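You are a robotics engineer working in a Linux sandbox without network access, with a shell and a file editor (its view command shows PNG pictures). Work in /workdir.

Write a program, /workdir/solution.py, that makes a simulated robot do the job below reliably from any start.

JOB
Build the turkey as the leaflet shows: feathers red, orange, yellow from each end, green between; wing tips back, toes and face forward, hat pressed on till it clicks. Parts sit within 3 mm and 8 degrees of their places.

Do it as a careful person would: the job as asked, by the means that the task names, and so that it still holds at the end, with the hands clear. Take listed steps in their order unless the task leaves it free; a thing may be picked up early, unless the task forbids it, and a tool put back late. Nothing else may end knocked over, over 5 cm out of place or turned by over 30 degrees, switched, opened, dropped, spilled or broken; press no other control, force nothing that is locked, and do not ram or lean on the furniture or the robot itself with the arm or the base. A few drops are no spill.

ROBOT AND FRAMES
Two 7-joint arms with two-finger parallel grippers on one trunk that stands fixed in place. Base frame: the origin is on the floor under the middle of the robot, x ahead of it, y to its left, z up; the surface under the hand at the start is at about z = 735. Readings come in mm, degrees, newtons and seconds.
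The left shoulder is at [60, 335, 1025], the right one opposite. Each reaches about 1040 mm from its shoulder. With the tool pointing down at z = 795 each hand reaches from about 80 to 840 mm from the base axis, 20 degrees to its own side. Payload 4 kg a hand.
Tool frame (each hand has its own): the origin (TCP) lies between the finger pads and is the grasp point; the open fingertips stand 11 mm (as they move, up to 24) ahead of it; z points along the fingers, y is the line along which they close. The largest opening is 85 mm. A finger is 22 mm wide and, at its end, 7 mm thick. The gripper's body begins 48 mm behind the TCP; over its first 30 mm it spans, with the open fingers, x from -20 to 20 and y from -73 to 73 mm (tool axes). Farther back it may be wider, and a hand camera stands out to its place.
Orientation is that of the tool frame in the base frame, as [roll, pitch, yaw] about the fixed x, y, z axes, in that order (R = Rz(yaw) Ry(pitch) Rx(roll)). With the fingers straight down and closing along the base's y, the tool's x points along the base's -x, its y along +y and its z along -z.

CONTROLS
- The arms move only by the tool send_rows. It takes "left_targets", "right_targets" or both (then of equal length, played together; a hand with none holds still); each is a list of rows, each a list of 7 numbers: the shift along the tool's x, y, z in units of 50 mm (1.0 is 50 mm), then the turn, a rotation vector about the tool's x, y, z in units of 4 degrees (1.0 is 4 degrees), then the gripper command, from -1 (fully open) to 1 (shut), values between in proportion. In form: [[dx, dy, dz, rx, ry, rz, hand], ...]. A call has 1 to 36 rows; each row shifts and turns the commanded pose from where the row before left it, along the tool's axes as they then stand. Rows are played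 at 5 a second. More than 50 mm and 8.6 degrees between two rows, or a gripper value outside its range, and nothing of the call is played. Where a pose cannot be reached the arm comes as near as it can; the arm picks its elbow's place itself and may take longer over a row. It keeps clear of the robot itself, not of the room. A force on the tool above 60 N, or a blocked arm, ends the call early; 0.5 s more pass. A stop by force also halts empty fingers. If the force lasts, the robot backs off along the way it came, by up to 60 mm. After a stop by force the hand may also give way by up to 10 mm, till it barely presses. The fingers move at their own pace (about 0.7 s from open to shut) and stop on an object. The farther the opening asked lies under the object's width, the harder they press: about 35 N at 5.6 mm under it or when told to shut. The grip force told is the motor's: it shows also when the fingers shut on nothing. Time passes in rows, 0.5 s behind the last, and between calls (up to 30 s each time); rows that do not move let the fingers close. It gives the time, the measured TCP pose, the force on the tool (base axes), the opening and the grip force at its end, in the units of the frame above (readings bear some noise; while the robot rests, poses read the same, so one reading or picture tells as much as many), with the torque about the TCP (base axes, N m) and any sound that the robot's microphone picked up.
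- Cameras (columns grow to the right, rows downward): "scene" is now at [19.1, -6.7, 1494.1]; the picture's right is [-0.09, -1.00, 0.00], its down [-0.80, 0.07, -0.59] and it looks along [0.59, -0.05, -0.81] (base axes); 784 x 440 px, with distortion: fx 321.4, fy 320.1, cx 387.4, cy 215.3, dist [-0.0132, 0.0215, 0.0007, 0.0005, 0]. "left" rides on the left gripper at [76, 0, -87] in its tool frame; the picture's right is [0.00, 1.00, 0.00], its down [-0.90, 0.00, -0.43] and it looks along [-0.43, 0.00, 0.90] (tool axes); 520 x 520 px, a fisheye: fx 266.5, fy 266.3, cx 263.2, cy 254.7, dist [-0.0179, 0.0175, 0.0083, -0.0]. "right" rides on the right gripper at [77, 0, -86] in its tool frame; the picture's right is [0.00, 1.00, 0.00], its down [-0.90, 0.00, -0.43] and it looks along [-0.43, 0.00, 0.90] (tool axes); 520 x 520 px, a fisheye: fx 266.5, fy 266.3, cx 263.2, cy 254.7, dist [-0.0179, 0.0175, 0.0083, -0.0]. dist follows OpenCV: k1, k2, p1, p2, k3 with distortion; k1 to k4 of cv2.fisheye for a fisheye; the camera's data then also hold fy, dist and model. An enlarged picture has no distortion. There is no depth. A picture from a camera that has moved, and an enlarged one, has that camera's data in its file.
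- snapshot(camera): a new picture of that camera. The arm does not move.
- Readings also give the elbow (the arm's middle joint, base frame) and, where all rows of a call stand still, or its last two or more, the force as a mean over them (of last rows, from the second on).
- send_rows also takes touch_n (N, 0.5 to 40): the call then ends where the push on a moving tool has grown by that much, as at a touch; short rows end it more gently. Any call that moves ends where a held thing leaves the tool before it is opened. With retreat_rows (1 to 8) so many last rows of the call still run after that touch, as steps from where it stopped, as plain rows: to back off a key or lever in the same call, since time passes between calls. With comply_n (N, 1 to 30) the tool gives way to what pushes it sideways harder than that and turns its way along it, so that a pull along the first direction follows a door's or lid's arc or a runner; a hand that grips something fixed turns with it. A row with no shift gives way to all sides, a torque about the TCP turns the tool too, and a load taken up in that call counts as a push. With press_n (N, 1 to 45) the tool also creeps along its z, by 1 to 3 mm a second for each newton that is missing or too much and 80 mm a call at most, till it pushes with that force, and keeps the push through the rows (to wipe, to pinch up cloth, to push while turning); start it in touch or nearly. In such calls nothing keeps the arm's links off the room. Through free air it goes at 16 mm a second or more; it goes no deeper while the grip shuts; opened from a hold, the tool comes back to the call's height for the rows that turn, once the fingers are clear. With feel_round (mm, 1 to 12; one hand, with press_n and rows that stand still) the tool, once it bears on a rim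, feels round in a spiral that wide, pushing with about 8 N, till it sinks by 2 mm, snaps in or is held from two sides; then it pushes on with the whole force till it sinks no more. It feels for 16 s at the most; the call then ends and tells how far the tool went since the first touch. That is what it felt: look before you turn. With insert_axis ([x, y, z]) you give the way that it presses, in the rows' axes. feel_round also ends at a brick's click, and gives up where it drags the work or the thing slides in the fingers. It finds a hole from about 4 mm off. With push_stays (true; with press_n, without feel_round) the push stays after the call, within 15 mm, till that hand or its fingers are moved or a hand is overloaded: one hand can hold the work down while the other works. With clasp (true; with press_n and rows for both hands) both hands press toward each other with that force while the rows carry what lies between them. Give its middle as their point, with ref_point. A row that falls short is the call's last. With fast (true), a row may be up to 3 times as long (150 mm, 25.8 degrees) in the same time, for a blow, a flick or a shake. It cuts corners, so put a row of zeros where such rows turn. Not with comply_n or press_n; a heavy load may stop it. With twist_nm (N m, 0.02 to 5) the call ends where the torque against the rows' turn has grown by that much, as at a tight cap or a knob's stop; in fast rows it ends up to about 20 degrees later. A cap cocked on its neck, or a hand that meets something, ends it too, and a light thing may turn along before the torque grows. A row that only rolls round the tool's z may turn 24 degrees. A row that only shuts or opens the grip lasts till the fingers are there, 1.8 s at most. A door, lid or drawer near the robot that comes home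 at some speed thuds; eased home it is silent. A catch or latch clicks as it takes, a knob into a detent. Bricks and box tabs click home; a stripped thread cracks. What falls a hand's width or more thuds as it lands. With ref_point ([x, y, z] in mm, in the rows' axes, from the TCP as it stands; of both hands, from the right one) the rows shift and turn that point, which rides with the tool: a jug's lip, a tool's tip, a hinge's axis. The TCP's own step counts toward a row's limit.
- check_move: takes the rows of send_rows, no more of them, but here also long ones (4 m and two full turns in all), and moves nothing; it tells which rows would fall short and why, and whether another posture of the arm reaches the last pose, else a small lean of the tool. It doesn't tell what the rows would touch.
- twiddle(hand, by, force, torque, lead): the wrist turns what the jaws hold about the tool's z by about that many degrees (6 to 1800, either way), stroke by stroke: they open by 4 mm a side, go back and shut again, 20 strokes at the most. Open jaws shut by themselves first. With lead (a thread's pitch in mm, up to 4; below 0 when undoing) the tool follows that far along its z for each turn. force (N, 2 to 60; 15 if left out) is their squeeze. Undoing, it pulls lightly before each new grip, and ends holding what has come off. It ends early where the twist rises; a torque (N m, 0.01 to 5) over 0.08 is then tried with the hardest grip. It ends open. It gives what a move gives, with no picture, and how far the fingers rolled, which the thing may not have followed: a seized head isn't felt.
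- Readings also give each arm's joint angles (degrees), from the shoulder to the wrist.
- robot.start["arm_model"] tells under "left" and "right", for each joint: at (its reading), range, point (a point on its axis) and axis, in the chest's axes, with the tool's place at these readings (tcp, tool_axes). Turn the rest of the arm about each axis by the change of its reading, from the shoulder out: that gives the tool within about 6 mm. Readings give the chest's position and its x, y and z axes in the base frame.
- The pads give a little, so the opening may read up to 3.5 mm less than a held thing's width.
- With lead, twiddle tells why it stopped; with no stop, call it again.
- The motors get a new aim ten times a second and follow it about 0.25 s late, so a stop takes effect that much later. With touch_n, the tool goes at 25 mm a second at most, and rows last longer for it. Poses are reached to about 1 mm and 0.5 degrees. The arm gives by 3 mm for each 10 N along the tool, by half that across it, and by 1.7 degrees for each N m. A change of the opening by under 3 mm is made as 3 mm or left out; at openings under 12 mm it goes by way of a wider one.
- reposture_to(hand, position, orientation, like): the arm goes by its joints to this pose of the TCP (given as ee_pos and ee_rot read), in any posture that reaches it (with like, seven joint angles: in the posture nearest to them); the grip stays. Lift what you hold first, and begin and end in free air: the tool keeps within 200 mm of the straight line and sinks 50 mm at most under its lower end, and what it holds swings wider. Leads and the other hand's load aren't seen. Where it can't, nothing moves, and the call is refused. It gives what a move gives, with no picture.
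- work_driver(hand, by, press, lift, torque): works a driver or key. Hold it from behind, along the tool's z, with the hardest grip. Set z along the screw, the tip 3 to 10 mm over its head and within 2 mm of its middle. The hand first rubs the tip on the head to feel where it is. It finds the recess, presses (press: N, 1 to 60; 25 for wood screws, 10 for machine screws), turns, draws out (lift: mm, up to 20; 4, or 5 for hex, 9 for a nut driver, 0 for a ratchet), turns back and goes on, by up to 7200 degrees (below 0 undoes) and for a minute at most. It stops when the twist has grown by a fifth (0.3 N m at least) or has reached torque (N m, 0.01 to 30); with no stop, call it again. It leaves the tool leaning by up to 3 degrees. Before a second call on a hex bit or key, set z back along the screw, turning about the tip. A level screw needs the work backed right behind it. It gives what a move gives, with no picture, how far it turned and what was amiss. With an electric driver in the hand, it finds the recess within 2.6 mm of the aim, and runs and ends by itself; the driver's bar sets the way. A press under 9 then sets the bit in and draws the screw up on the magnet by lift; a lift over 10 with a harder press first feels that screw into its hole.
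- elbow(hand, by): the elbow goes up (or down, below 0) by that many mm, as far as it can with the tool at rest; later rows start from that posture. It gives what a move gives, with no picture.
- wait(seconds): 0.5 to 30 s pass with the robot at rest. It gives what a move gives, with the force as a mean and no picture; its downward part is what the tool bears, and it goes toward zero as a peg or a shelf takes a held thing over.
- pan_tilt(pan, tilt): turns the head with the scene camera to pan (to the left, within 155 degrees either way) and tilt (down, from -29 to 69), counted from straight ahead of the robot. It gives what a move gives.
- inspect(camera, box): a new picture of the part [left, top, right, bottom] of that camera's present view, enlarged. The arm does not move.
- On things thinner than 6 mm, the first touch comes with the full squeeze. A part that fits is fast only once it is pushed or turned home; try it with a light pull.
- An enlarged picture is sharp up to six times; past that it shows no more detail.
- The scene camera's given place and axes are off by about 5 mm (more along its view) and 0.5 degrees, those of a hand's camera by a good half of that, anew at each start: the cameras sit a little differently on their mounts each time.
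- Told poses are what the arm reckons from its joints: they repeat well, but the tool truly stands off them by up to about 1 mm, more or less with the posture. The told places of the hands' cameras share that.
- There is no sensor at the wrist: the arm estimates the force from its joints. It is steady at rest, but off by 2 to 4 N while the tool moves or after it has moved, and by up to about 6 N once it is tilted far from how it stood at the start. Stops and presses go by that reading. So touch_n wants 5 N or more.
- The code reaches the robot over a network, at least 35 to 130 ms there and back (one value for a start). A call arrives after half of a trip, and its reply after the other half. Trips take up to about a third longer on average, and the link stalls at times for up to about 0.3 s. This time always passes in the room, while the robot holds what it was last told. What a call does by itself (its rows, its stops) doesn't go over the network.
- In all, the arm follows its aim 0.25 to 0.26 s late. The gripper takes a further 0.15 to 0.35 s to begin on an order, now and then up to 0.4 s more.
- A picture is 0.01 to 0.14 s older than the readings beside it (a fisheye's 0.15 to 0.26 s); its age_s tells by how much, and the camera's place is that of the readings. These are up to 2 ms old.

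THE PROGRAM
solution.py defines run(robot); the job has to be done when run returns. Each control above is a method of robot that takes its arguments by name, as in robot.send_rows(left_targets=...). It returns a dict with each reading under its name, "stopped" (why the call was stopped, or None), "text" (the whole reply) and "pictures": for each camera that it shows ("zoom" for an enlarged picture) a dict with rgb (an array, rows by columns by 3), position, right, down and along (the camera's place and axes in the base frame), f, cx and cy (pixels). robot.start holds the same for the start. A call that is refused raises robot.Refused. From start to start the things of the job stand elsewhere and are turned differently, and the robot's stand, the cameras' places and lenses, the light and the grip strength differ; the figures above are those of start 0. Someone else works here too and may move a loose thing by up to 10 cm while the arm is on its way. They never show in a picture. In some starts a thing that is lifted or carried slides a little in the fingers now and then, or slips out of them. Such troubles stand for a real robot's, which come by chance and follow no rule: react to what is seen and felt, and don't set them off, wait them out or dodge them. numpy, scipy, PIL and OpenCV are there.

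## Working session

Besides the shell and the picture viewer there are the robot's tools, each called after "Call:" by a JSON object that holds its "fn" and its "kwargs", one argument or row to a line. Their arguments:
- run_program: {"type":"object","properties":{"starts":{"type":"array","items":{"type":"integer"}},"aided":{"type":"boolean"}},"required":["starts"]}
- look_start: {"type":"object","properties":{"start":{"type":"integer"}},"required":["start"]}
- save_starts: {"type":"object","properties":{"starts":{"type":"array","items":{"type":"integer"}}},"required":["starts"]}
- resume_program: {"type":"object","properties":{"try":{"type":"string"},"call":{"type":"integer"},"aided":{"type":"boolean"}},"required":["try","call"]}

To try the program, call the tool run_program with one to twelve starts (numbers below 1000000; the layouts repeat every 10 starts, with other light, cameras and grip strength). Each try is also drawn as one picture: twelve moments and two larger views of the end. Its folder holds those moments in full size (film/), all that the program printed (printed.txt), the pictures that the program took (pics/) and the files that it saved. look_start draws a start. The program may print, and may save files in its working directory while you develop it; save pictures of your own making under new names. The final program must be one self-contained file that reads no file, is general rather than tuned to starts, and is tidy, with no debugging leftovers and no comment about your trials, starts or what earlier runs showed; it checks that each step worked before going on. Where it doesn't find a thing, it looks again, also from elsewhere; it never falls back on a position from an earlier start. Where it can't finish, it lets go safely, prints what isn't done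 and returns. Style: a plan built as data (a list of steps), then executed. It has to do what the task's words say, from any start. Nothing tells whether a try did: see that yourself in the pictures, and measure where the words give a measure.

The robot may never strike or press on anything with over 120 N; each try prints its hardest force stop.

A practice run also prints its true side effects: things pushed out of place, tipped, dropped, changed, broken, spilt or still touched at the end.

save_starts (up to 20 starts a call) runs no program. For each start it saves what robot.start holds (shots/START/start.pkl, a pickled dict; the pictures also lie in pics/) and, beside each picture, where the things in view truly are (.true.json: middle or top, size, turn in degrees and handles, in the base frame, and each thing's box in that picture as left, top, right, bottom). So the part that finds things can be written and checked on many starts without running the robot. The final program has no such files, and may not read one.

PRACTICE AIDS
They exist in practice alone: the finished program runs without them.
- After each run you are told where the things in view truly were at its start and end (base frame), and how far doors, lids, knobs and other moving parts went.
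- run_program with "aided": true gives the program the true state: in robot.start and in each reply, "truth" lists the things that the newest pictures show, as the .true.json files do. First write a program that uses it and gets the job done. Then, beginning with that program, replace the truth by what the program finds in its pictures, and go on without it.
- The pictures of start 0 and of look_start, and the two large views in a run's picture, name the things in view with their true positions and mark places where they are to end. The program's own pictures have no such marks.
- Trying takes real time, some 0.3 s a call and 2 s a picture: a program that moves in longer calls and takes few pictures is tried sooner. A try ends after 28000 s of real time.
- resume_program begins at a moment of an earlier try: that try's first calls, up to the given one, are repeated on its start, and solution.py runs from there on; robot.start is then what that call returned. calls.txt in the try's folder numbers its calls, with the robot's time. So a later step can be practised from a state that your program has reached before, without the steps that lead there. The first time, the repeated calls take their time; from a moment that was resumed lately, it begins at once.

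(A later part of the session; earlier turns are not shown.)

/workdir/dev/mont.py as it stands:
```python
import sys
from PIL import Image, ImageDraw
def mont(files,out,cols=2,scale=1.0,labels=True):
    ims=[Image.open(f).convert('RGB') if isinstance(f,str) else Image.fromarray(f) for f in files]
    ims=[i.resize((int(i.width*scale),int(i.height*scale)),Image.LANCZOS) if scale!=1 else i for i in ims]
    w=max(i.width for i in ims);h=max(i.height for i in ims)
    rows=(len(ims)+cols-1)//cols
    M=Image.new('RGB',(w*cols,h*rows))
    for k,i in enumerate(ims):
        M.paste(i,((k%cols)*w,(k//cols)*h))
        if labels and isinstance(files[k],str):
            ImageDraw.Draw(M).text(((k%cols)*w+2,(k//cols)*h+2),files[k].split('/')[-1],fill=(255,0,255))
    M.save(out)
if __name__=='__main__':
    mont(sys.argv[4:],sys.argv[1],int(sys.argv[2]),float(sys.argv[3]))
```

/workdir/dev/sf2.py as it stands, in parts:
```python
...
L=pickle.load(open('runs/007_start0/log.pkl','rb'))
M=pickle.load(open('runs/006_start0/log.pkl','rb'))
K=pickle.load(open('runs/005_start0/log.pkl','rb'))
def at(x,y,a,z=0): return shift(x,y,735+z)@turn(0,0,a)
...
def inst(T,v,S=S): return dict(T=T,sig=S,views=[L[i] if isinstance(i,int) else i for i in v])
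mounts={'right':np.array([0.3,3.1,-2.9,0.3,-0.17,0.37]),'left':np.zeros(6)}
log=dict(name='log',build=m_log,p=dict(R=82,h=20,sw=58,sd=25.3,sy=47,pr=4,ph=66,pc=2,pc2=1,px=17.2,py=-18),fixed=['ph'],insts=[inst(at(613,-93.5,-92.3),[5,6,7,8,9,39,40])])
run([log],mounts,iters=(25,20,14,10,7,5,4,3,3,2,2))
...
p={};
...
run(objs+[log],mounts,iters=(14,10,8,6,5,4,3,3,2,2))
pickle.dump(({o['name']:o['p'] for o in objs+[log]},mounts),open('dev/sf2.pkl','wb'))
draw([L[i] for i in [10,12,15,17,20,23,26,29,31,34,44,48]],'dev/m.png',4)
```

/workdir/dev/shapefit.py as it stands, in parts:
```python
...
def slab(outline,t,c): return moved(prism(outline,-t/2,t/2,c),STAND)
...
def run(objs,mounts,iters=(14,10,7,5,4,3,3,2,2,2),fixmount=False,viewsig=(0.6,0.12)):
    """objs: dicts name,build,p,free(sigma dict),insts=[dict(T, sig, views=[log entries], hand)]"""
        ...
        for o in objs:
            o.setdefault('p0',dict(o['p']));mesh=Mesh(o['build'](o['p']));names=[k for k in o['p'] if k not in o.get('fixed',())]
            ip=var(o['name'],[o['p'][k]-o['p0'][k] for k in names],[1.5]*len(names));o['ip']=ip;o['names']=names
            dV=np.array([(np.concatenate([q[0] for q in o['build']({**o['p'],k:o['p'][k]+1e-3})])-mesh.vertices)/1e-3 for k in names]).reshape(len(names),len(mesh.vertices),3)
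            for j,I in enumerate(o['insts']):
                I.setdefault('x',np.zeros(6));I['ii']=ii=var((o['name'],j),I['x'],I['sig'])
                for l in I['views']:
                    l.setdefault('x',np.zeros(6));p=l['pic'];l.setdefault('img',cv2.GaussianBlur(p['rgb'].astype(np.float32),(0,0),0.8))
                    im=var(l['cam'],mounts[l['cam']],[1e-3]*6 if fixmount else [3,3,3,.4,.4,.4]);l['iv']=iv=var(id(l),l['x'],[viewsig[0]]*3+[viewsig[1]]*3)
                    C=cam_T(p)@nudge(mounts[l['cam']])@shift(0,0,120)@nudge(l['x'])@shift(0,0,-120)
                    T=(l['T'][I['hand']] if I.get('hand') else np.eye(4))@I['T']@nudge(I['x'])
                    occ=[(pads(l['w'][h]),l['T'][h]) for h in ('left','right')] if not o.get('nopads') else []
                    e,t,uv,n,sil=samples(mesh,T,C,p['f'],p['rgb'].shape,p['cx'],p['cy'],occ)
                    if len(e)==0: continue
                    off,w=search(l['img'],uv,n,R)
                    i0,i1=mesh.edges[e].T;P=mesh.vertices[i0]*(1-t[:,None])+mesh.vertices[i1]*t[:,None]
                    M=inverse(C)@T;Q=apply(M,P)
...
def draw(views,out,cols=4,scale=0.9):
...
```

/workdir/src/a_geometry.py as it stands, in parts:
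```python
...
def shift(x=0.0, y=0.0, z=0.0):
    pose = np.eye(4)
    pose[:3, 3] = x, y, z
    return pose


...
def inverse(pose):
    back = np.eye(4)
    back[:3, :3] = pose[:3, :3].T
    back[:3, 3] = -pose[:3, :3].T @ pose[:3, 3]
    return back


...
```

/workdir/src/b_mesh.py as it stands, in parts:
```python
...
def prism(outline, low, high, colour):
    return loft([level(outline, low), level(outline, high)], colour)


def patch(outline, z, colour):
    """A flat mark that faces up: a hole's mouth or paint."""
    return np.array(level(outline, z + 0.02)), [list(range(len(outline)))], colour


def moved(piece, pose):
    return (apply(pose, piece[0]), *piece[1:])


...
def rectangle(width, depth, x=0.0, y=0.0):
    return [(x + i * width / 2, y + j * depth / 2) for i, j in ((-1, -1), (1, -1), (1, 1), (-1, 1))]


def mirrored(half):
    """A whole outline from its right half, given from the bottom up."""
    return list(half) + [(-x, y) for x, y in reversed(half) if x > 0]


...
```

View /workdir/dev/m.png

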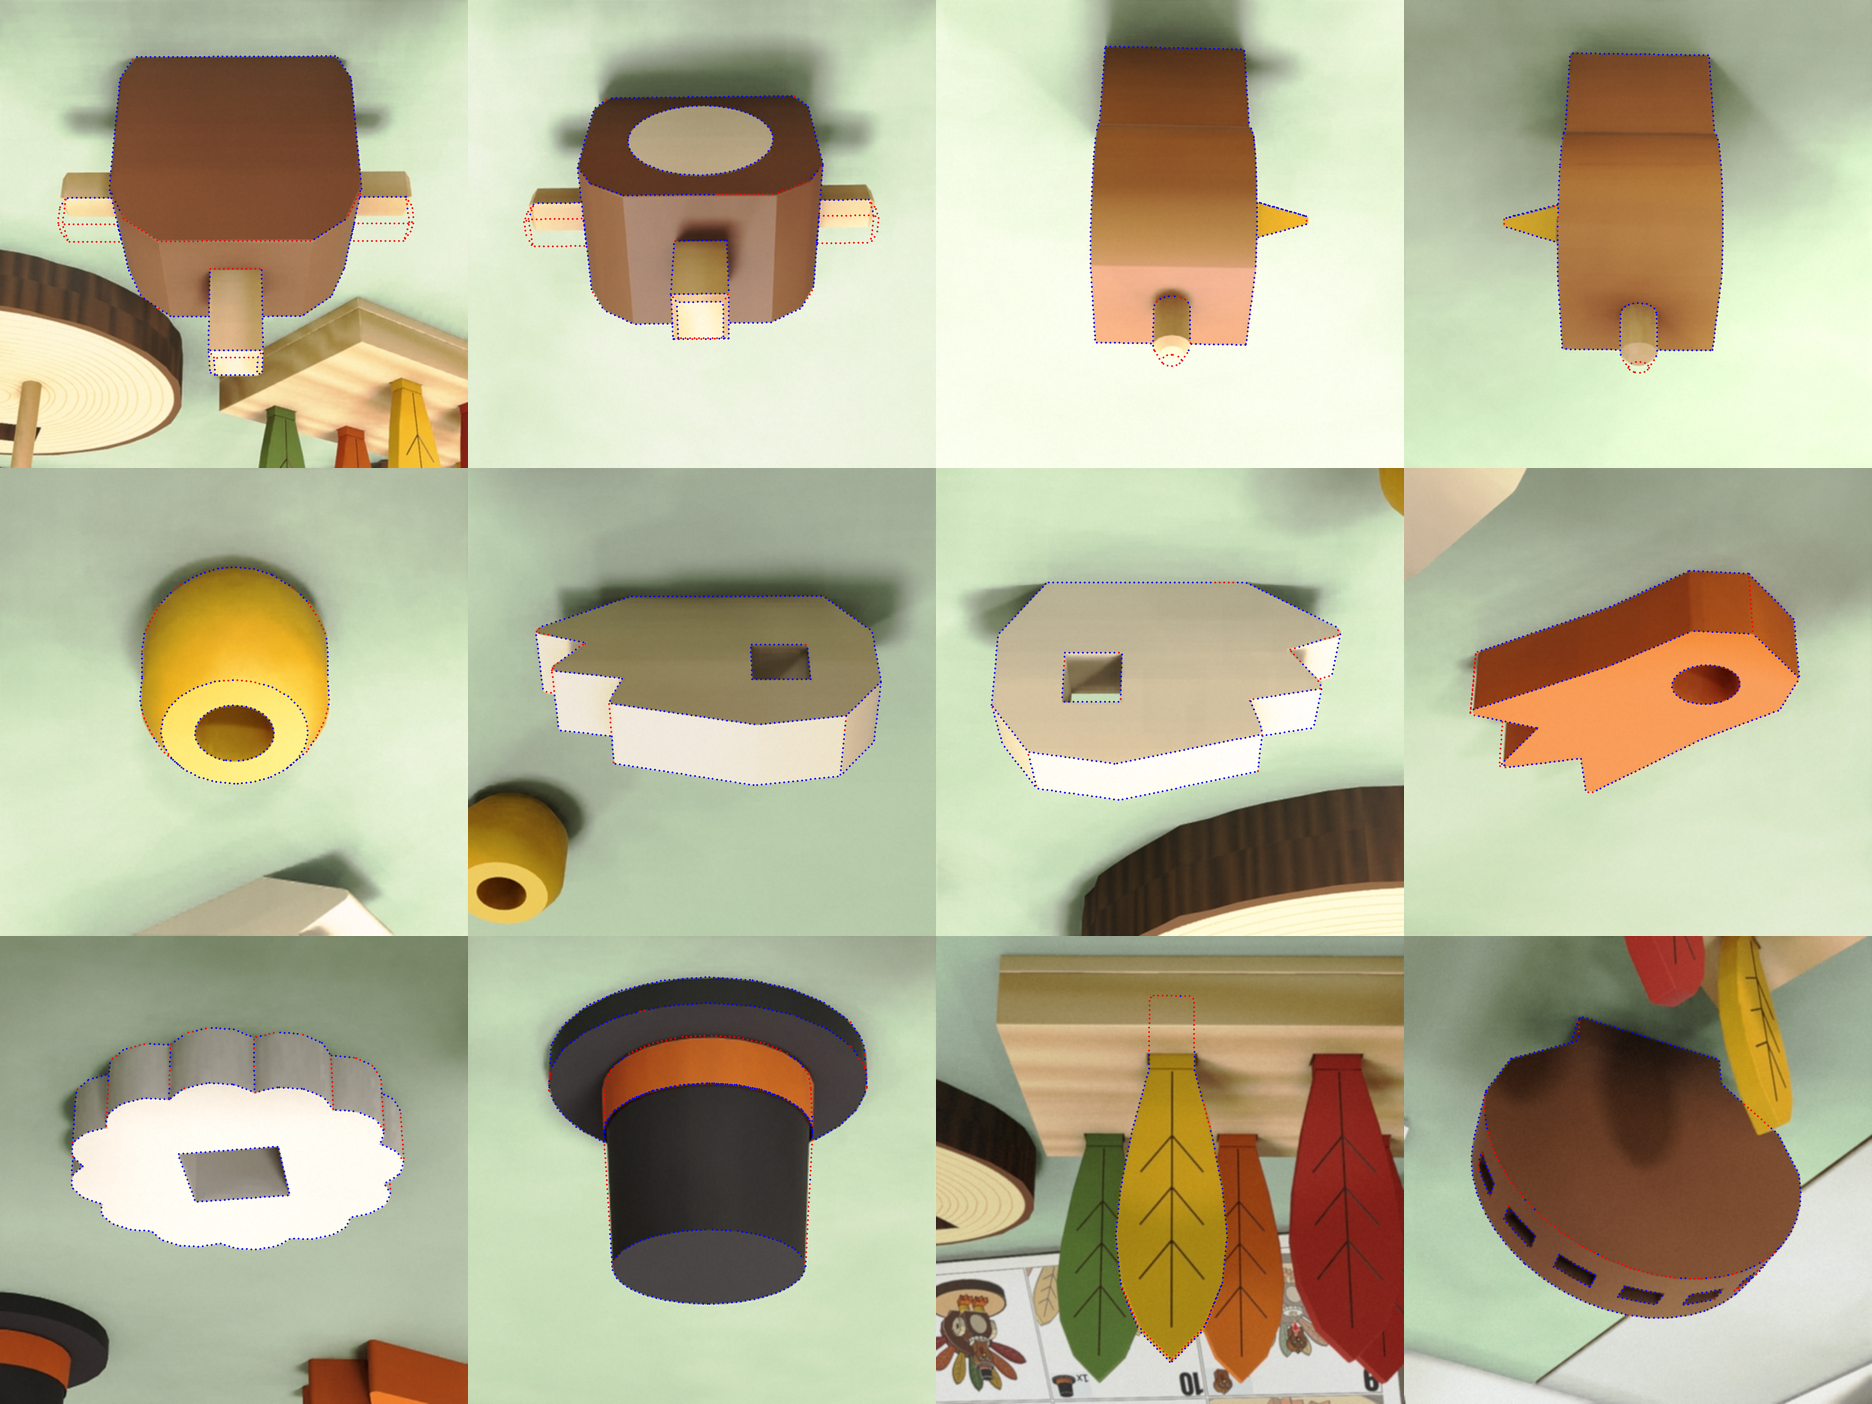

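```bash
cd /workdir; cat > dev/sf3.py <<'EOF'
src=open('dev/sf2.py').read()
exec(src[:src.index('log=dict')])
P,mounts=pickle.load(open('dev/sf2.pkl','rb'))
P['log'].update(R=82,h=22,sw=57,sd=25,sy=46,px=17,py=-18)
log=dict(name='log',build=m_log,p=P['log'],fixed=['ph'],insts=[inst(at(613.3,-92.7,-92.3),[5,6,7,8,9,K[0],K[3]])])
P['body'].update(sz=32,w=29,h=56);P['head'].update(ph=60,pc=1.5,pc2=1.2);P['hat'].update(r1=12.4)
body=dict(name='body',build=m_body,p=P['body'],fixed=['hr','hx'],insts=[inst(at(432.6,-38.5,108.3),[10,11,12,13,14])])
head=dict(name='head',build=m_head,p=P['head'],fixed=['hw'],insts=[inst(at(402.4,-324.4,-46.7),[15,16,17,K[18],K[19]])])
hat=dict(name='hat',build=m_hat,p=P['hat'],fixed=['hr'],insts=[inst(at(685.9,-505.3,0),[33,34,35,K[24],K[25]],[3,3,.05,.02,.02,.02])])
run([log,body,head,hat],mounts,iters=(10,8,6,5,4,3,3,2,2),fixmount=True)
def m_pads(p):
    P=[]
    for s in (-1,1):
        w=p['w'];t=p['tip']+math.sqrt(57.1**2-(w/2-5.5)**2)-43.5
        o=[(p['hw'],t-p['len']),(p['hw'],t-p['c']),(p['hw']-p['c']*0.3,t-p['c']*0.3),(p['hw']-p['c'],t)]
        P.append(moved(slab(mirrored(o),p['g1']-p['g0'],'grey'),shift(0,s*(w/2+(p['g0']+p['g1'])/2),0)))
    return P
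for cam,idx in (('right',[0,1,2,3,4]),):
  for i in idx:
    o=dict(name='pads',build=m_pads,nopads=1,p=dict(w=L[i]['w'][cam],tip=11,len=37.5,hw=11,c=3,g0=1.5,g1=7),fixed=['hw'],insts=[dict(T=np.eye(4),sig=[1e-3]*6,hand=cam,views=[L[i]])])
    print(L[i]['w'][cam]);run([o],dict(mounts),iters=(14,10,8,6,4,3,2),fixmount=True,viewsig=(0.001,0.001))
draw([L[i] for i in [5,6,8,10,15,34,0,2,4]],'dev/m.png',3,1.2)
EOF
python3 dev/sf3.py | grep -v array
```

```text
log R=81.45(0.2) h=17.21(0.4) sw=57.68(0.2) sd=25.18 sy=46.86 pr=3.99 ph=66.00 pc=4.98(0.6) pc2=1.97(0.3) px=17.28 py=-17.87
    at [612.1 -92.8 735. ] -92.1 x [ 0.1 -1.2 -0.   0.   0.   0.2] view corr [(1.5, 0.04), (1.0, 0.14), (0.9, 0.14), (1.9, 0.23), (0.8, 0.14), (1.0, 0.07), (1.5, 0.24)]
body x0=26.01 w=28.89 z1=6.25(0.3) z2=40.70(0.3) x3=24.79(0.3) z3=49.28(0.3) x4=16.78(0.2) h=54.98 nw=12.09 nc=2.31(0.2) sw=8.08 sc=1.14 sz=29.14 bx=18.15 by=20.10 bz=25.92(0.2) hr=4.65 hx=17.00
    at [433.4 -38.6 734.9] 108.6 x [-0.3 -0.7 -0.1 -0.  -0.   0.3] view corr [(3.1, 0.24), (3.6, 0.21), (2.6, 0.31), (2.5, 0.33), (2.7, 0.12)]
head nw=13.17 z1=17.63(0.2) x2=16.95(0.3) z2=22.50(0.5) x3=19.25 z3=28.74(0.5) x4=18.96 z4=35.05(0.5) x5=17.91 z5=38.97(0.3) x6=14.77(0.2) z6=44.30(0.3) x7=10.48 h=47.91(0.2) t=26.41 pr=3.06 ph=57.06(0.2) pc=1.24 pc2=1.22 er=4.81 ex=7.58 ez=36.98(0.2) eh=0.48 bw=5.13 bh=5.09 bz=27.67(0.2) bz2=27.64(0.2) bl=10.87 hw=13.30
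    at [ 401.9 -324.6  735. ] -46.4 x [-0.2 -0.5 -0.   0.  -0.   0.3] view corr [(2.2, 0.19), (1.9, 0.13), (1.3, 0.06), (2.1, 0.11), (1.5, 0.17)]
hat br=19.86 bh=3.40 r0=12.87 z0=9.79 r1=12.48 r2=11.43 h=27.59 hr=3.40
    at [ 682.3 -505.3  735. ] -0.0 x [-3.6  0.  -0.   0.  -0.  -0. ] view corr [(1.1, 0.08), (1.6, 0.08), (3.3, 0.14), (1.1, 0.03), (2.4, 0.09)]
85.2
pads w=85.05(1.2) tip=11.55(1.0) len=36.98(1.0) hw=11.00 c=3.01(1.4) g0=2.27(0.6) g1=6.39(0.7)
    at [0. 0. 0.] 0.0 x [ 0.  0.  0. -0.  0.  0.] view corr [(0.0, 0.0)]
50.4
pads w=50.60(1.2) tip=11.52(0.8) len=37.24(0.8) hw=11.00 c=2.66(1.1) g0=1.83(0.6) g1=7.26(0.6)
    at [0. 0. 0.] -0.0 x [ 0.  0.  0. -0. -0. -0.] view corr [(0.0, 0.0)]
24.4
pads w=24.18(1.2) tip=11.31(0.8) len=37.22(0.8) hw=11.00 c=2.98(1.0) g0=1.41(0.6) g1=6.70(0.6)
    at [-0. -0.  0.] 0.0 x [-0. -0.  0.  0. -0.  0.] view corr [(0.0, 0.0)]
8.4
pads w=8.04(1.2) tip=11.31(1.0) len=37.57(1.0) hw=11.00 c=2.89(1.5) g0=1.32(0.6) g1=6.44(0.6)
    at [0. 0. 0.] -0.0 x [ 0.  0.  0. -0.  0. -0.] view corr [(0.0, 0.0)]
0.0
pads w=0.06(1.2) tip=10.85(1.1) len=37.64(1.1) hw=11.00 c=3.00(1.5) g0=1.67(0.6) g1=6.97(0.6)
    at [ 0. -0. -0.] 0.0 x [ 0. -0. -0.  0. -0.  0.] view corr [(0.0, 0.0)]
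```

View /workdir/dev/m.png

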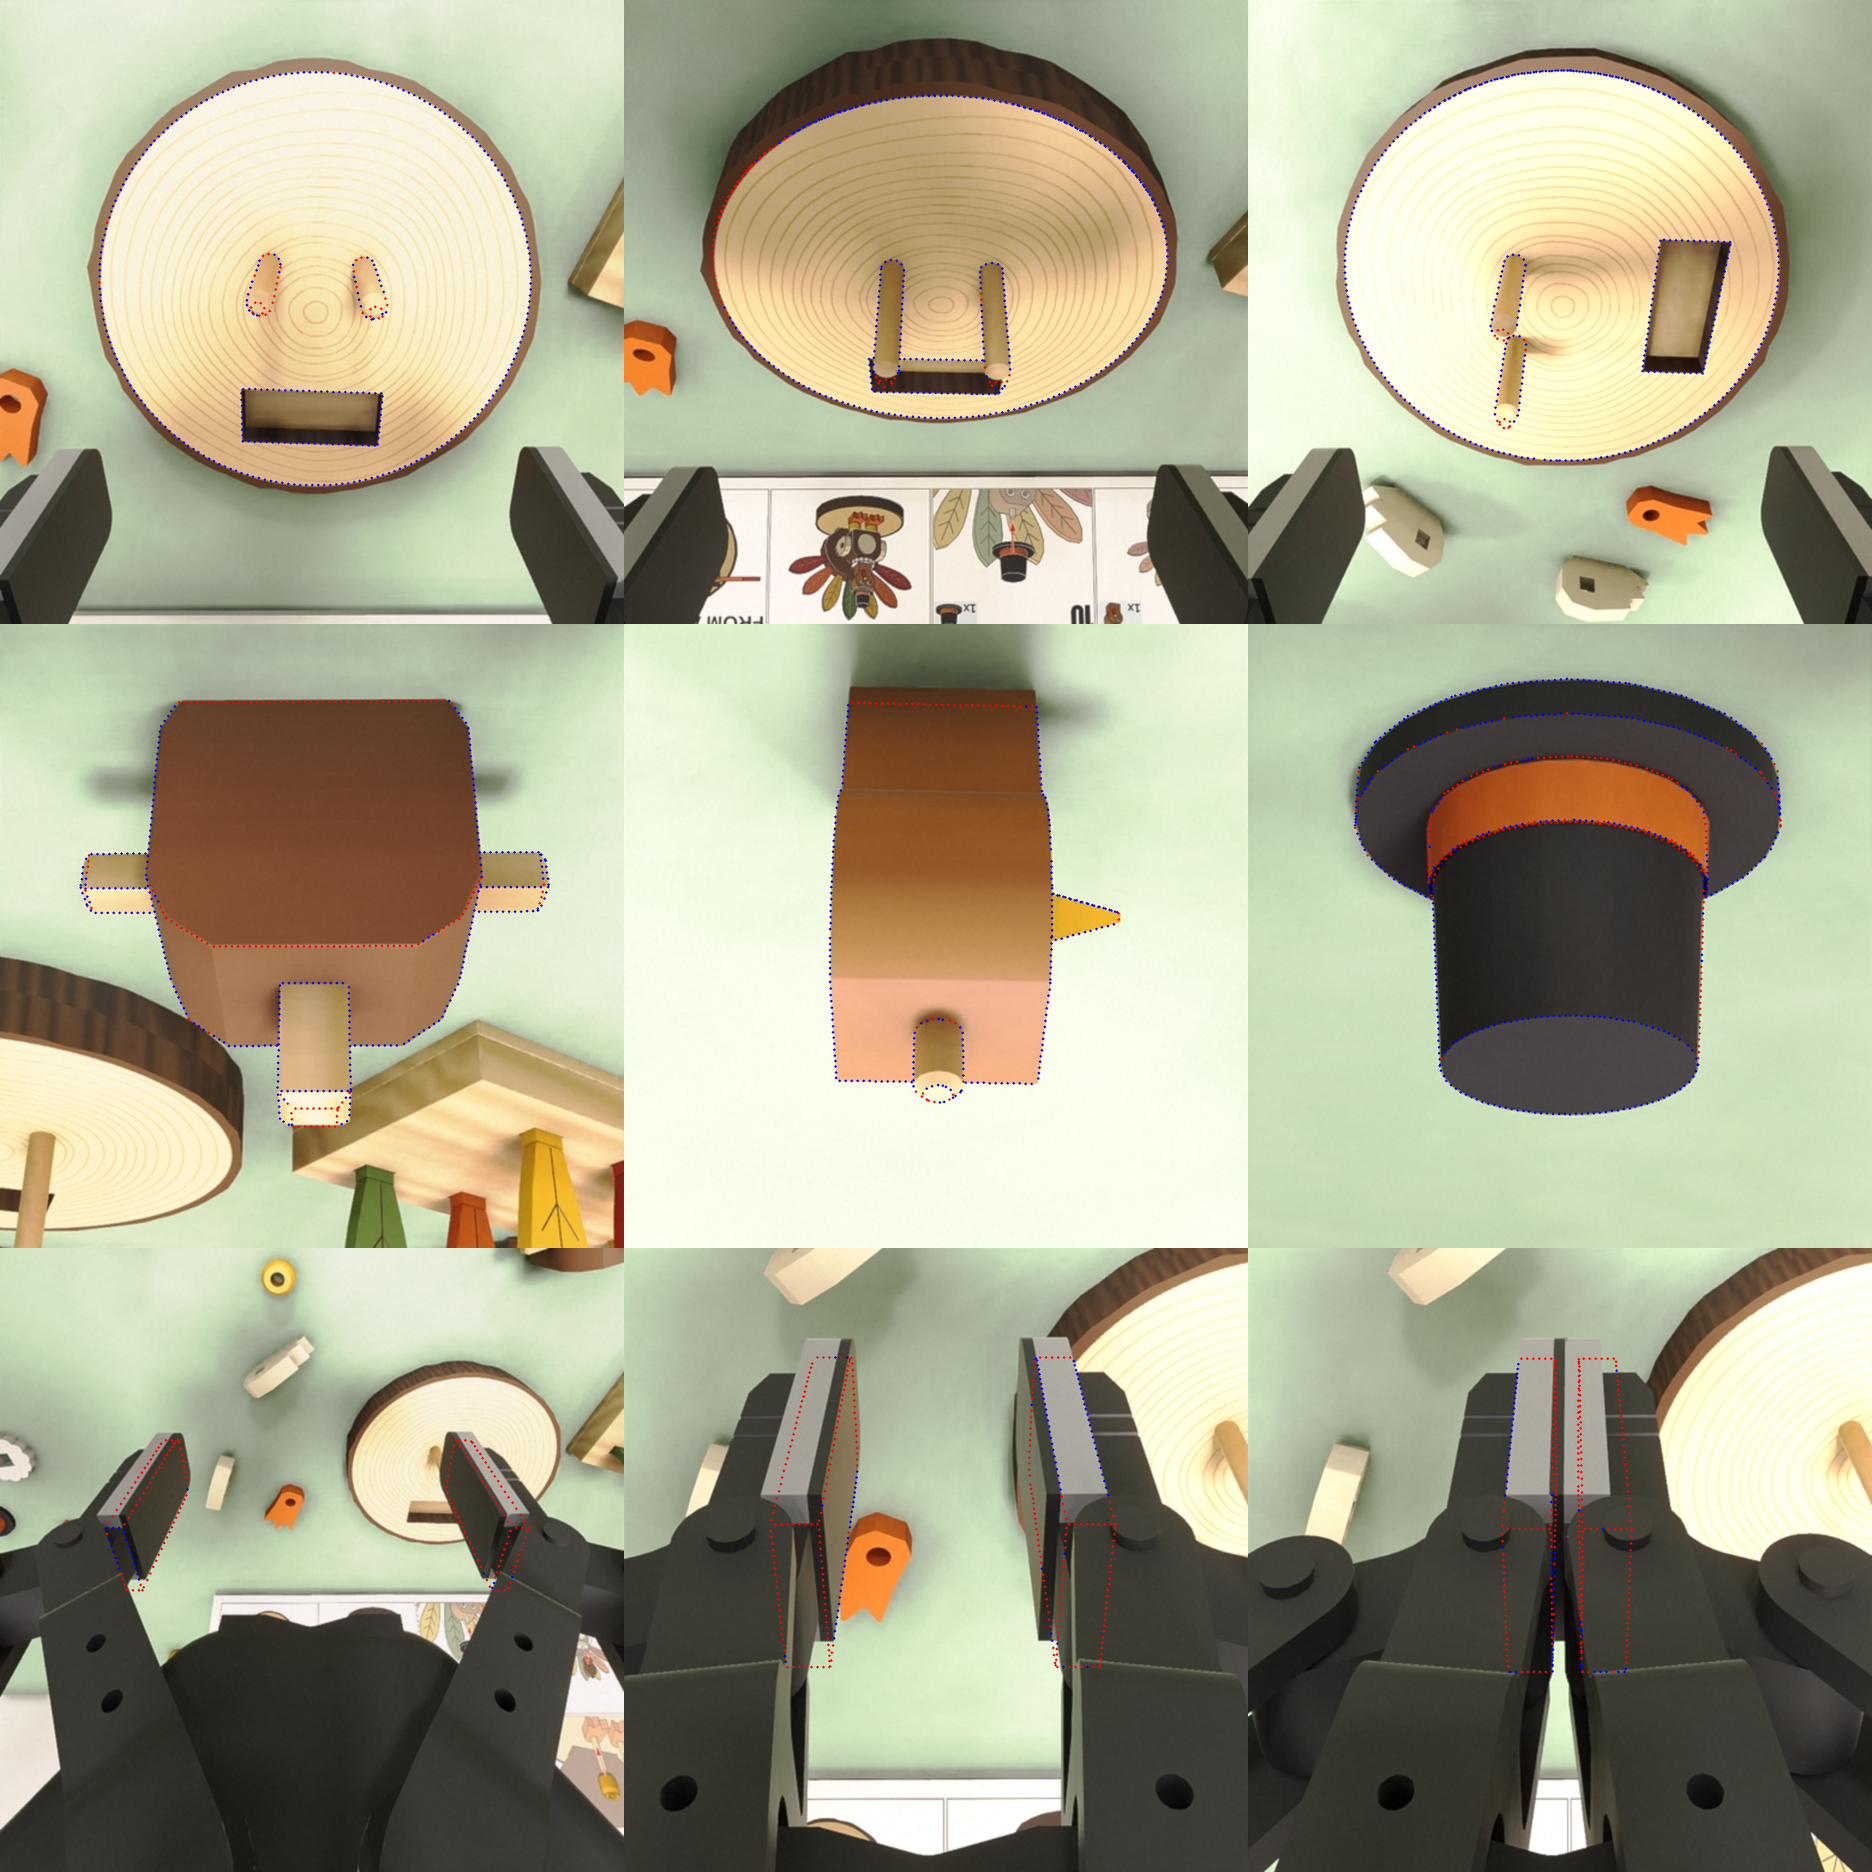

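```bash
cd /workdir; sed -i "s/im=var(l\['cam'\],mounts\[l\['cam'\]\],/im=var(l['cam'],np.zeros(6) if fixmount else mounts[l['cam']],/" dev/shapefit.py
cat > dev/sf3.py <<'EOF'
src=open('dev/sf2.py').read()
exec(src[:src.index('log=dict')])
P,mounts=pickle.load(open('dev/sf2.pkl','rb'))
P['log'].update(R=82,h=20,sw=57.5,sd=25,sy=47,px=17,py=-18,pc=1.5)
log=dict(name='log',build=m_log,p=P['log'],fixed=['ph'],insts=[inst(at(613.3,-92.7,-92.3),[5,6,7,8,9,K[0],K[3],39,40])])
P['body'].update(sz=30,w=29,h=56);P['head'].update(ph=60,pc=1.5,pc2=1.2);P['hat'].update(r1=12.5)
body=dict(name='body',build=m_body,p=P['body'],fixed=['hr','hx'],insts=[inst(at(432.6,-38.5,108.3),[10,11,12,13,14])])
head=dict(name='head',build=m_head,p=P['head'],fixed=['hw'],insts=[inst(at(402.4,-324.4,-46.7),[15,16,17,K[18],K[19]])])
hat=dict(name='hat',build=m_hat,p=P['hat'],fixed=['hr'],insts=[inst(at(685.9,-505.3,0),[33,34,35,K[24],K[25]],[3,3,.05,.02,.02,.02])])
wing=dict(name='wing',build=m_wing,p=P['wing'],fixed=list(P['wing'])[1:],insts=[inst(at(533.1,-236.4,125.9),[23,24,25,26,K[10],K[11]])])
run([log,body,head,hat,wing],mounts,iters=(10,8,6,5,4,3,3,2,2))
def m_pads(p):
    P=[]
    for s in (-1,1):
        w=p['w'];t=p['tip']+math.sqrt(57.1**2-(w/2-5.5)**2)-43.5
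        o=[(p['hw'],t-p['len']),(p['hw'],t-p['c']),(p['hw']-p['c']*0.3,t-p['c']*0.3),(p['hw']-p['c'],t)]
        P.append(moved(slab(mirrored(o),p['g1']-p['g0'],'grey'),shift(0,s*(w/2+(p['g0']+p['g1'])/2),0)))
    return P
for cam,idx in (('right',[0,1,2,3,4]),('left',[36,37,38])):
  for i in idx:
    o=dict(name='pads',build=m_pads,nopads=1,p=dict(w=L[i]['w'][cam],tip=11,len=37.5,hw=11,c=3,g0=1.5,g1=7),fixed=['hw','w'],insts=[dict(T=np.eye(4),sig=[1,1,1e-3,1e-3,1e-3,1e-3],hand=cam,views=[L[i]])])
    run([o],dict(mounts),iters=(14,10,8,6,4,3,2),fixmount=True,viewsig=(0.001,0.001))
draw([L[i] for i in [5,6,39,0,2,37]],'dev/m.png',3,1.2)
pickle.dump((P,mounts),open('dev/sf3.pkl','wb'))
EOF
python3 dev/sf3.py | awk '!/array/ || !s++' | cut -c1-260
```

```text
log R=80.34(0.2) h=21.66(0.3) sw=56.84(0.2) sd=24.76 sy=46.28 pr=3.95 ph=66.00 pc=1.41(0.4) pc2=0.94(0.2) px=17.03 py=-17.61
    at [613.  -92.6 735. ] -92.4 x [-0.1 -0.3 -0.   0.   0.  -0.1] view corr [(0.2, 0.09), (0.2, 0.13), (0.4, 0.19), (0.3, 0.16), (0.6, 0.09), (0.6, 0.16), (0.6, 0.15), (0.2, 0.04), (0.3, 0.04)]
body x0=25.45 w=28.92 z1=6.97(0.3) z2=41.37(0.2) x3=24.82(0.2) z3=50.13(0.3) x4=16.69(0.2) h=55.80 nw=12.06 nc=1.20 sw=8.07 sc=1.15 sz=29.93 bx=18.17 by=20.38 bz=26.56 hr=4.65 hx=17.00
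    at [432.6 -38.5 735. ] 108.2 x [-0.   0.  -0.  -0.  -0.  -0.1] view corr [(0.3, 0.03), (0.3, 0.06), (0.3, 0.15), (0.0, 0.14), (0.2, 0.05)]
head nw=13.02 z1=21.10(0.2) x2=15.99(0.3) z2=24.75(0.5) x3=18.59 z3=29.96(0.5) x4=19.02 z4=36.39(0.4) x5=17.96 z5=41.41(0.3) x6=15.13(0.2) z6=46.92(0.3) x7=10.33 h=51.04 t=26.03 pr=3.02 ph=60.11 pc=1.24 pc2=1.21 er=4.77 ex=7.49 ez=40.24 eh=0.49 bw=5.06 bh=5.03
    at [ 402.4 -324.4  735. ] -46.8 x [ 0.   0.  -0.   0.   0.  -0.1] view corr [(0.3, 0.12), (0.5, 0.1), (0.1, 0.05), (0.8, 0.09), (0.7, 0.1)]
hat br=20.06 bh=3.50 r0=12.99 z0=9.98 r1=12.97 r2=11.53 h=28.04 hr=3.40
    at [ 686.1 -505.4  735. ] 0.0 x [ 0.2 -0.1  0.   0.  -0.   0. ] view corr [(0.5, 0.05), (0.7, 0.08), (0.2, 0.07), (0.2, 0.02), (1.0, 0.08)]
wing x0=-8.02 z0=0.00 x1=24.08 z1=0.00 x2=38.03 z2=8.68 x3=38.63 z3=10.08 x4=30.53 z4=13.02 x5=34.85 z5=19.03 x6=35.01 z6=20.14 x7=24.07 z7=22.08 x8=25.56 z8=26.80 x9=25.70 z9=28.10 x10=4.01 z10=33.08 x11=-9.01 z11=31.06 x12=-15.03 z12=23.03 x13=-15.06 z13=10.
    at [ 533.2 -236.4  735. ] 125.8 x [-0.1 -0.1  0.  -0.  -0.  -0.1] view corr [(0.1, 0.07), (0.6, 0.03), (0.3, 0.08), (0.6, 0.1), (0.3, 0.06), (0.8, 0.1)]
{'right': array([ 1.48,  4.44,  0.22,  0.17, -0.24,  0.32]), 'left': array([-0.85, -2.47,  1.64, -0.34,  0.13,  0.43])}
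pads w=85.20 tip=11.21(0.8) len=37.32(0.5) hw=11.00 c=4.07(0.8) g0=0.18(0.3) g1=6.78(0.4)
    at [-0.5 -0.1  0. ] 0.0 x [-0.5 -0.1  0.   0.  -0.   0. ] view corr [(0.0, 0.0)]
pads w=50.40 tip=10.60(1.0) len=37.07(0.8) hw=11.00 c=3.83(1.0) g0=1.52(0.2) g1=6.59(0.3)
    at [-0.4 -0.1 -0. ] 0.0 x [-0.4 -0.1 -0.   0.  -0.   0. ] view corr [(0.0, 0.0)]
pads w=24.40 tip=10.51(0.9) len=37.09(0.7) hw=11.00 c=3.69(0.9) g0=1.52 g1=6.57
    at [-0.4 -0.  -0. ] 0.0 x [-0.4 -0.  -0.   0.  -0.   0. ] view corr [(0.0, 0.0)]
pads w=8.40 tip=10.49(1.0) len=37.07(0.8) hw=11.00 c=3.70(1.1) g0=1.64 g1=6.70
    at [-0.4 -0.  -0. ] -0.0 x [-0.4 -0.  -0.   0.  -0.  -0. ] view corr [(0.0, 0.0)]
pads w=0.00 tip=10.52(1.1) len=37.14(0.8) hw=11.00 c=3.66(1.1) g0=1.23 g1=5.67
    at [-0.5 -0.  -0. ] 0.0 x [-0.5 -0.  -0.   0.  -0.   0. ] view corr [(0.0, 0.0)]
pads w=85.20 tip=11.20(1.0) len=37.43(0.9) hw=11.00 c=2.83(1.3) g0=0.92(0.4) g1=6.84(0.6)
    at [-0. -0.  0.] 0.0 x [-0. -0.  0. -0. -0.  0.] view corr [(0.0, 0.0)]
pads w=23.60 tip=11.70(1.0) len=37.83(0.7) hw=11.00 c=2.24(1.0) g0=1.22 g1=7.44(0.2)
    at [0.5 0.2 0. ] 0.0 x [ 0.5  0.2  0.  -0.  -0.   0. ] view corr [(0.0, 0.0)]
pads w=0.00 tip=11.52(1.0) len=37.86(0.8) hw=11.00 c=2.31(1.1) g0=0.97 g1=6.86
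    at [0.5 0.1 0. ] 0.0 x [ 0.5  0.1  0.  -0.   0.   0. ] view corr [(0.0, 0.0)]
```

View /workdir/dev/m.png

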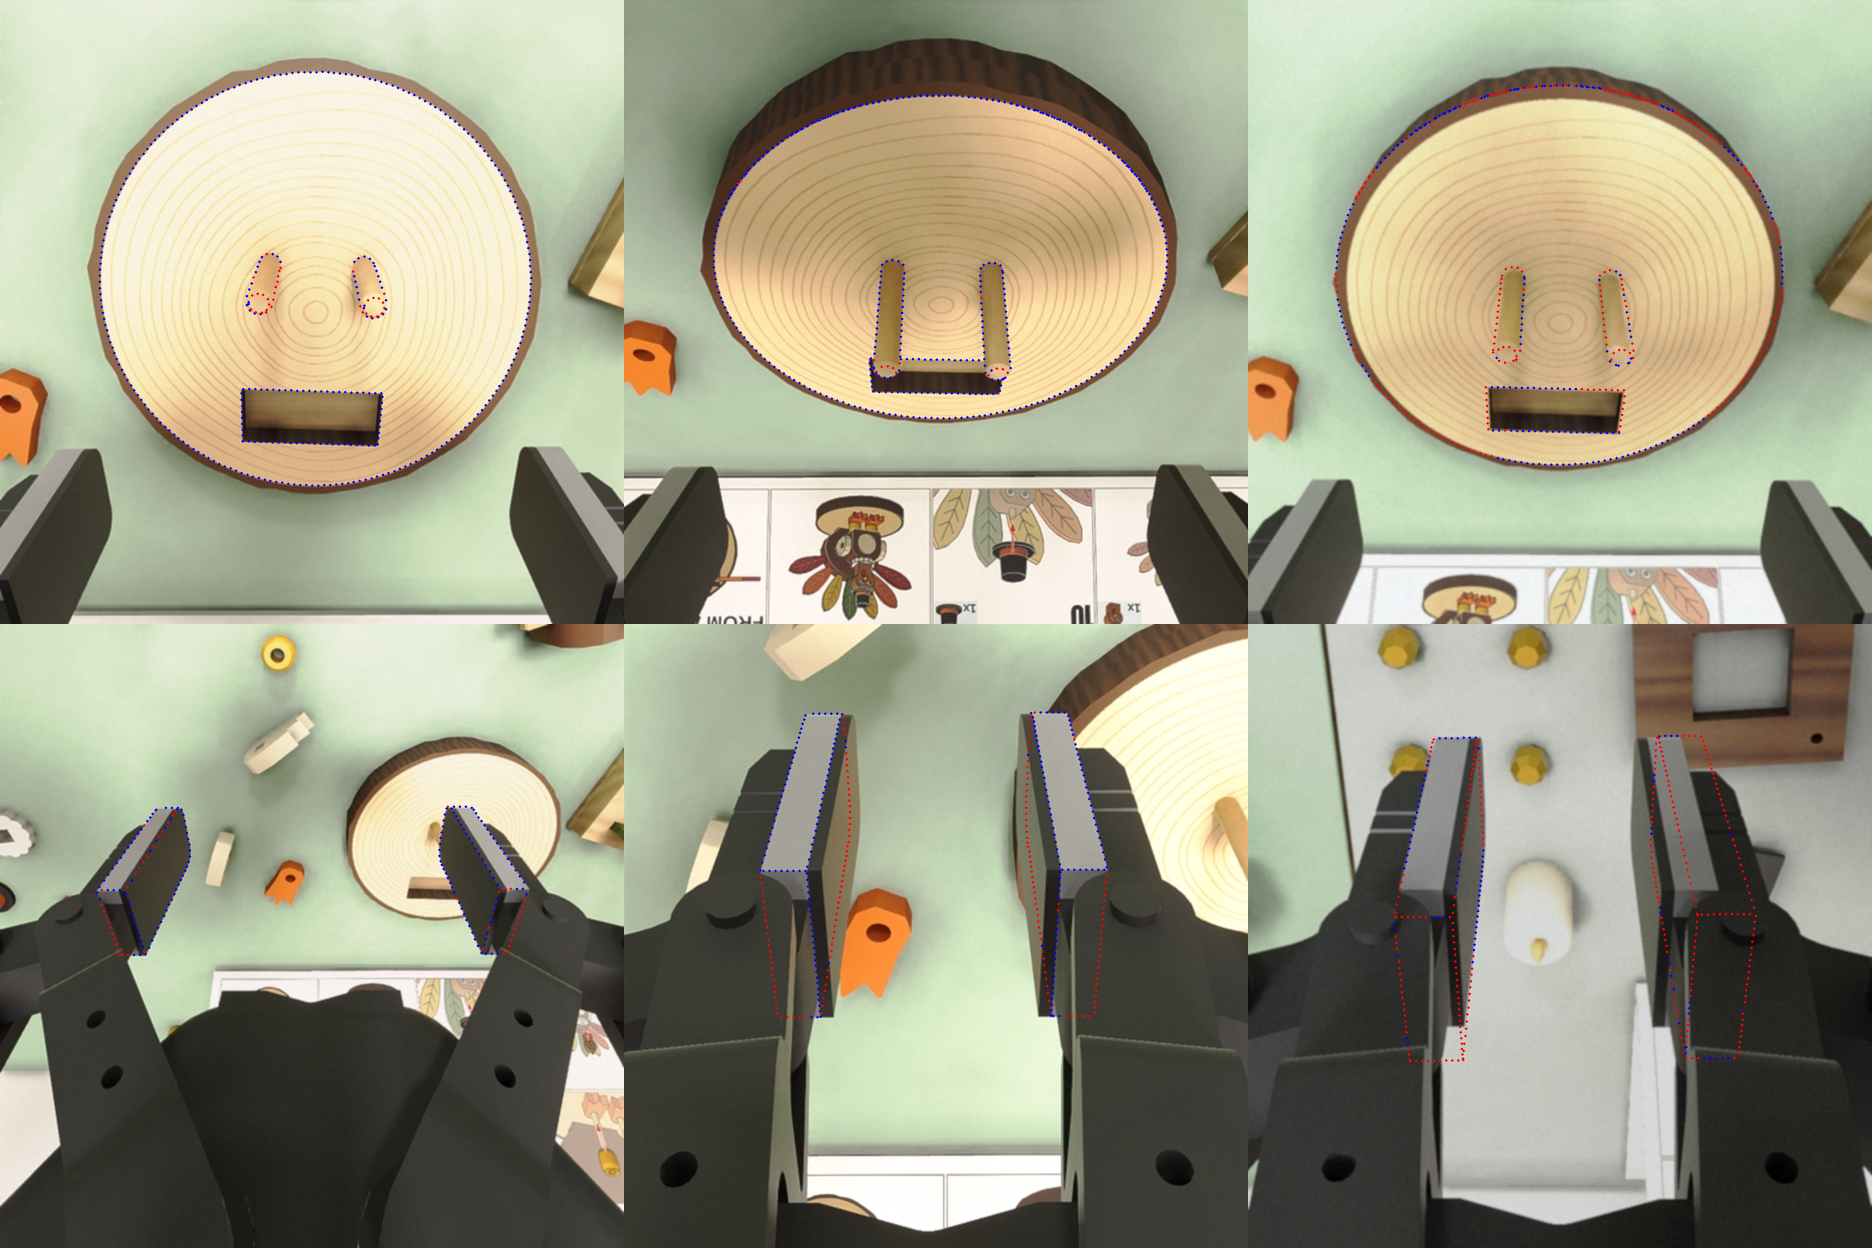

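```bash
cd /workdir; cat > dev/sf4.py <<'EOF'
src=open('dev/sf2.py').read()
exec(src[:src.index('log=dict')])
P,mounts=pickle.load(open('dev/sf3.pkl','rb'))
mounts['left']=np.array([-3.0,-5.0,-4,0,0,0])
log=dict(name='log',build=m_log,p=P['log'],fixed=['ph'],insts=[inst(at(613.0,-92.6,-92.4),[5,6,7,8,9,K[0],K[3]])])
run([log],mounts,iters=(4,3,3,2,2),fixmount=True)
def m_pads(p):
    P=[]
    for s in (-1,1):
        w=p['w'];t=p['tip']+math.sqrt(57.1**2-(w/2-5.5)**2)-43.5
        o=[(p['hw'],t-p['len']),(p['hw'],t-p['c']),(p['hw']-p['c']*0.3,t-p['c']*0.3),(p['hw']-p['c'],t)]
        P.append(moved(slab(mirrored(o),p['g1']-p['g0'],'grey'),shift(0,s*(w/2+(p['g0']+p['g1'])/2),0)))
    return P
p=dict(w=23.6,tip=10.5,len=37.1,hw=11,c=3.7,g0=1.52,g1=6.57)
pd=dict(name='pads',build=m_pads,nopads=1,p=p,fixed=list(p)[1:],insts=[dict(T=shift(-0.4,0,0),sig=[1e-3]*6,hand='left',views=[L[37]])])
mounts['left']=np.array([0.8,-0.2,-3,0,0,0])
run([pd],mounts,iters=(10,8,6,4,3,2),viewsig=(0.001,0.001))
log['insts'][0]['views']+=[L[39],L[40]]
log['fixed']=list(log['p'])[1:]
run([log],mounts,iters=(8,6,4,3,2))
log['fixed']=['ph']
P['block'].update(R=56,cz=52,sw=12.6,sd=6.6,da=22)
H=[3,1,3,3,3,3]
block=dict(name='block',build=m_block,p=P['block'],fixed=['cz','R'],insts=[inst(at(709,172,-75),[47,48,49,M[5],M[6]]),dict(T=inverse(M[27]['T']['left'])@at(709,172,-75),hand='left',sig=[1,.3,1,.3,1,.3],views=[M[27],M[28],M[29],M[30]])])
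feather=dict(name='feather',build=m_feather,p=P['feather'],insts=[inst(at(552,75,-109,5),[44,45,46],[1,1,.3,2,2,3]),dict(T=inverse(M[33]['T']['left'])@at(552,75,-109,5),hand='left',sig=[1,.3,1,.3,1,.3],views=[M[34],M[35],M[36]])])
def m_rack(p):
    P=[prism(rectangle(p['w'],p['d']),0,p['h'],'wood')]
    for x,y in [(-44,-1),(0,-1),(44,-1),(-66,1),(-22,1),(22,1),(66,1)]: P.append(patch(rectangle(p['sw'],p['sd'],x+p['x0'],y*p['dy']+p['y0']),p['h'],'hole'))
    return P
rack=dict(name='rack',build=m_rack,p=dict(w=172,d=84,h=22,sw=13,sd=7,x0=0,dy=28,y0=0),fixed=['sw','sd','x0','dy','y0'],insts=[inst(at(593.5,107.5,-109),[41,42,43,44,45])])
run([block,feather,rack],mounts,iters=(16,12,8,6,5,4),fixmount=True)
block['fixed']=[]
run([log,block,feather,rack],mounts,iters=(6,5,4,3,3,2,2))
draw([L[37],L[39],L[41],L[43],L[47],M[28],M[29],M[34]],'dev/m.png',4,0.95)
pickle.dump((P,mounts),open('dev/sf4.pkl','wb'))
EOF
python3 dev/sf4.py | cut -c1-240
```

```text
log R=80.28 h=21.79(0.3) sw=56.85(0.2) sd=24.79 sy=46.23 pr=3.94 ph=66.00 pc=1.23(0.3) pc2=1.08(0.2) px=17.06 py=-17.59
    at [612.9 -92.6 735. ] -92.5 x [ 0.  -0.1 -0.   0.   0.  -0.1] view corr [(0.2, 0.1), (0.1, 0.12), (0.4, 0.19), (0.3, 0.16), (0.6, 0.09), (0.6, 0.15), (0.6, 0.16)]
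{'right': array([ 1.48,  4.44,  0.22,  0.17, -0.24,  0.32]), 'left': array([-3., -5., -4.,  0.,  0.,  0.])}
pads w=22.97(0.2) tip=10.50 len=37.10 hw=11.00 c=3.70 g0=1.52 g1=6.57
    at [-0.4 -0.   0. ] 0.0 x [-0. -0.  0. -0.  0.  0.] view corr [(0.0, 0.0)]
{'right': array([ 1.48,  4.44,  0.22,  0.17, -0.24,  0.32]), 'left': array([ 0.68, -0.36, -2.8 , -0.08, -0.09, -0.16])}
log R=80.26 h=21.79 sw=56.85 sd=24.79 sy=46.23 pr=3.94 ph=66.00 pc=1.23 pc2=1.08 px=17.06 py=-17.59
    at [613.  -92.6 735. ] -92.5 x [-0.  -0.  -0.   0.   0.  -0.1] view corr [(0.2, 0.08), (0.1, 0.1), (0.4, 0.16), (0.2, 0.16), (0.6, 0.1), (0.6, 0.16), (0.6, 0.19), (0.3, 0.04), (0.3, 0.06)]
{'right': array([ 1.87,  4.57,  0.23,  0.21, -0.33,  0.3 ]), 'left': array([ 1.07,  0.78, -0.27,  0.29, -0.22, -0.17])}
block tw=27.95 z1=14.12(0.9) x2=29.22(1.0) z2=15.83(0.9) x3=50.00(0.3) z3=33.53(0.4) R=56.00 cz=52.00 sw=12.12 sd=6.35 da=21.17
    at [710.  173.2 735. ] -75.7 x [-0.9  1.3 -0.   0.  -0.  -0.7] view corr [(1.8, 0.12), (1.1, 0.07), (1.6, 0.1), (1.4, 0.1), (1.3, 0.07)]
    at [-2.   0.6 91.4] 0.2 x [-0.5  0.3 -0.1 -0.1 -0.1 -0.2] view corr [(1.6, 0.05), (0.8, 0.06), (1.5, 0.08), (1.5, 0.09)]
feather sw=5.99 z1=20.60(0.6) x2=10.41(0.3) z2=39.03(1.3) x3=12.82(0.2) z3=54.27(1.2) x4=13.57 z4=65.85(0.8) x5=12.17(0.2) z5=77.10(0.6) x6=7.91(0.3) z6=87.45(0.5)
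    at [553.8  75.7 739.6] -110.1 x [-1.2  1.5 -0.4  0.4 -0.  -1.1] view corr [(0.9, 0.06), (0.6, 0.06), (0.4, 0.03)]
    at [-0.5 -0.6 78. ] 0.4 x [-0.2  0.3  0.2  0.1  0.3 -0.1] view corr [(0.3, 0.03), (0.9, 0.05), (0.4, 0.03)]
rack w=172.87(0.3) d=89.63(0.2) h=19.75 sw=13.00 sd=7.00 x0=0.00 dy=28.00 y0=0.00
    at [594.9 107.5 735. ] -109.1 x [-0.4  1.4  0.  -0.  -0.  -0.1] view corr [(0.5, 0.08), (0.8, 0.05), (1.1, 0.1), (0.9, 0.06), (0.6, 0.06)]
{'right': array([ 1.87,  4.57,  0.23,  0.21, -0.33,  0.3 ]), 'left': array([ 1.07,  0.78, -0.27,  0.29, -0.22, -0.17])}
log R=81.21(0.2) h=21.19(0.3) sw=57.49(0.2) sd=25.09 sy=46.79 pr=3.99 ph=66.00 pc=1.33(0.4) pc2=1.02(0.2) px=17.21 py=-17.78
    at [612.7 -92.6 735. ] -92.5 x [ 0.1 -0.3 -0.   0.   0.  -0.1] view corr [(0.2, 0.08), (0.7, 0.1), (0.5, 0.17), (0.4, 0.17), (0.8, 0.1), (0.9, 0.15), (0.8, 0.21), (1.7, 0.05), (1.2, 0.11)]
block tw=28.03 z1=13.75(0.6) x2=29.56(1.0) z2=15.33(0.9) x3=49.97(0.2) z3=33.02(0.3) R=55.88 cz=51.03(0.2) sw=12.49 sd=6.53 da=21.78
    at [709.7 173.  735. ] -75.2 x [-0.8  0.9 -0.  -0.   0.  -0.2] view corr [(0.4, 0.06), (0.7, 0.05), (0.4, 0.08), (0.2, 0.06), (1.0, 0.05)]
    at [-1.4  0.3 91.5] 0.1 x [ 0.1  0.5 -0.2 -0.3  0.  -0.1] view corr [(1.1, 0.07), (1.0, 0.03), (1.8, 0.09), (1.0, 0.14)]
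feather sw=6.07 z1=20.01(0.4) x2=10.53(0.2) z2=38.48(1.1) x3=13.05 z3=54.05(1.0) x4=13.85 z4=65.73(0.7) x5=12.42 z5=77.18(0.4) x6=8.03(0.2) z6=87.94(0.3)
    at [553.   75.3 739.9] -110.3 x [-0.6  0.8 -0.1  0.2 -0.  -1.3] view corr [(0.3, 0.04), (0.8, 0.05), (0.4, 0.02)]
    at [-0.  -0.5 78.3] 0.3 x [ 0.2  0.2 -0.1  0.2  0.2 -0. ] view corr [(0.3, 0.03), (0.6, 0.06), (0.6, 0.04)]
rack w=174.88(0.2) d=91.34(0.2) h=19.62 sw=13.00 sd=7.00 x0=0.00 dy=28.00 y0=0.00
    at [593.7 107.6 735. ] -109.1 x [-0.2  0.2  0.  -0.   0.  -0.1] view corr [(0.3, 0.02), (0.3, 0.04), (0.1, 0.03), (0.3, 0.04), (0.8, 0.05)]
{'right': array([ 1.52,  4.33, -1.69,  0.2 , -0.32,  0.31]), 'left': array([ 1.08,  0.76, -4.69,  0.4 , -0.26, -0.14])}
```

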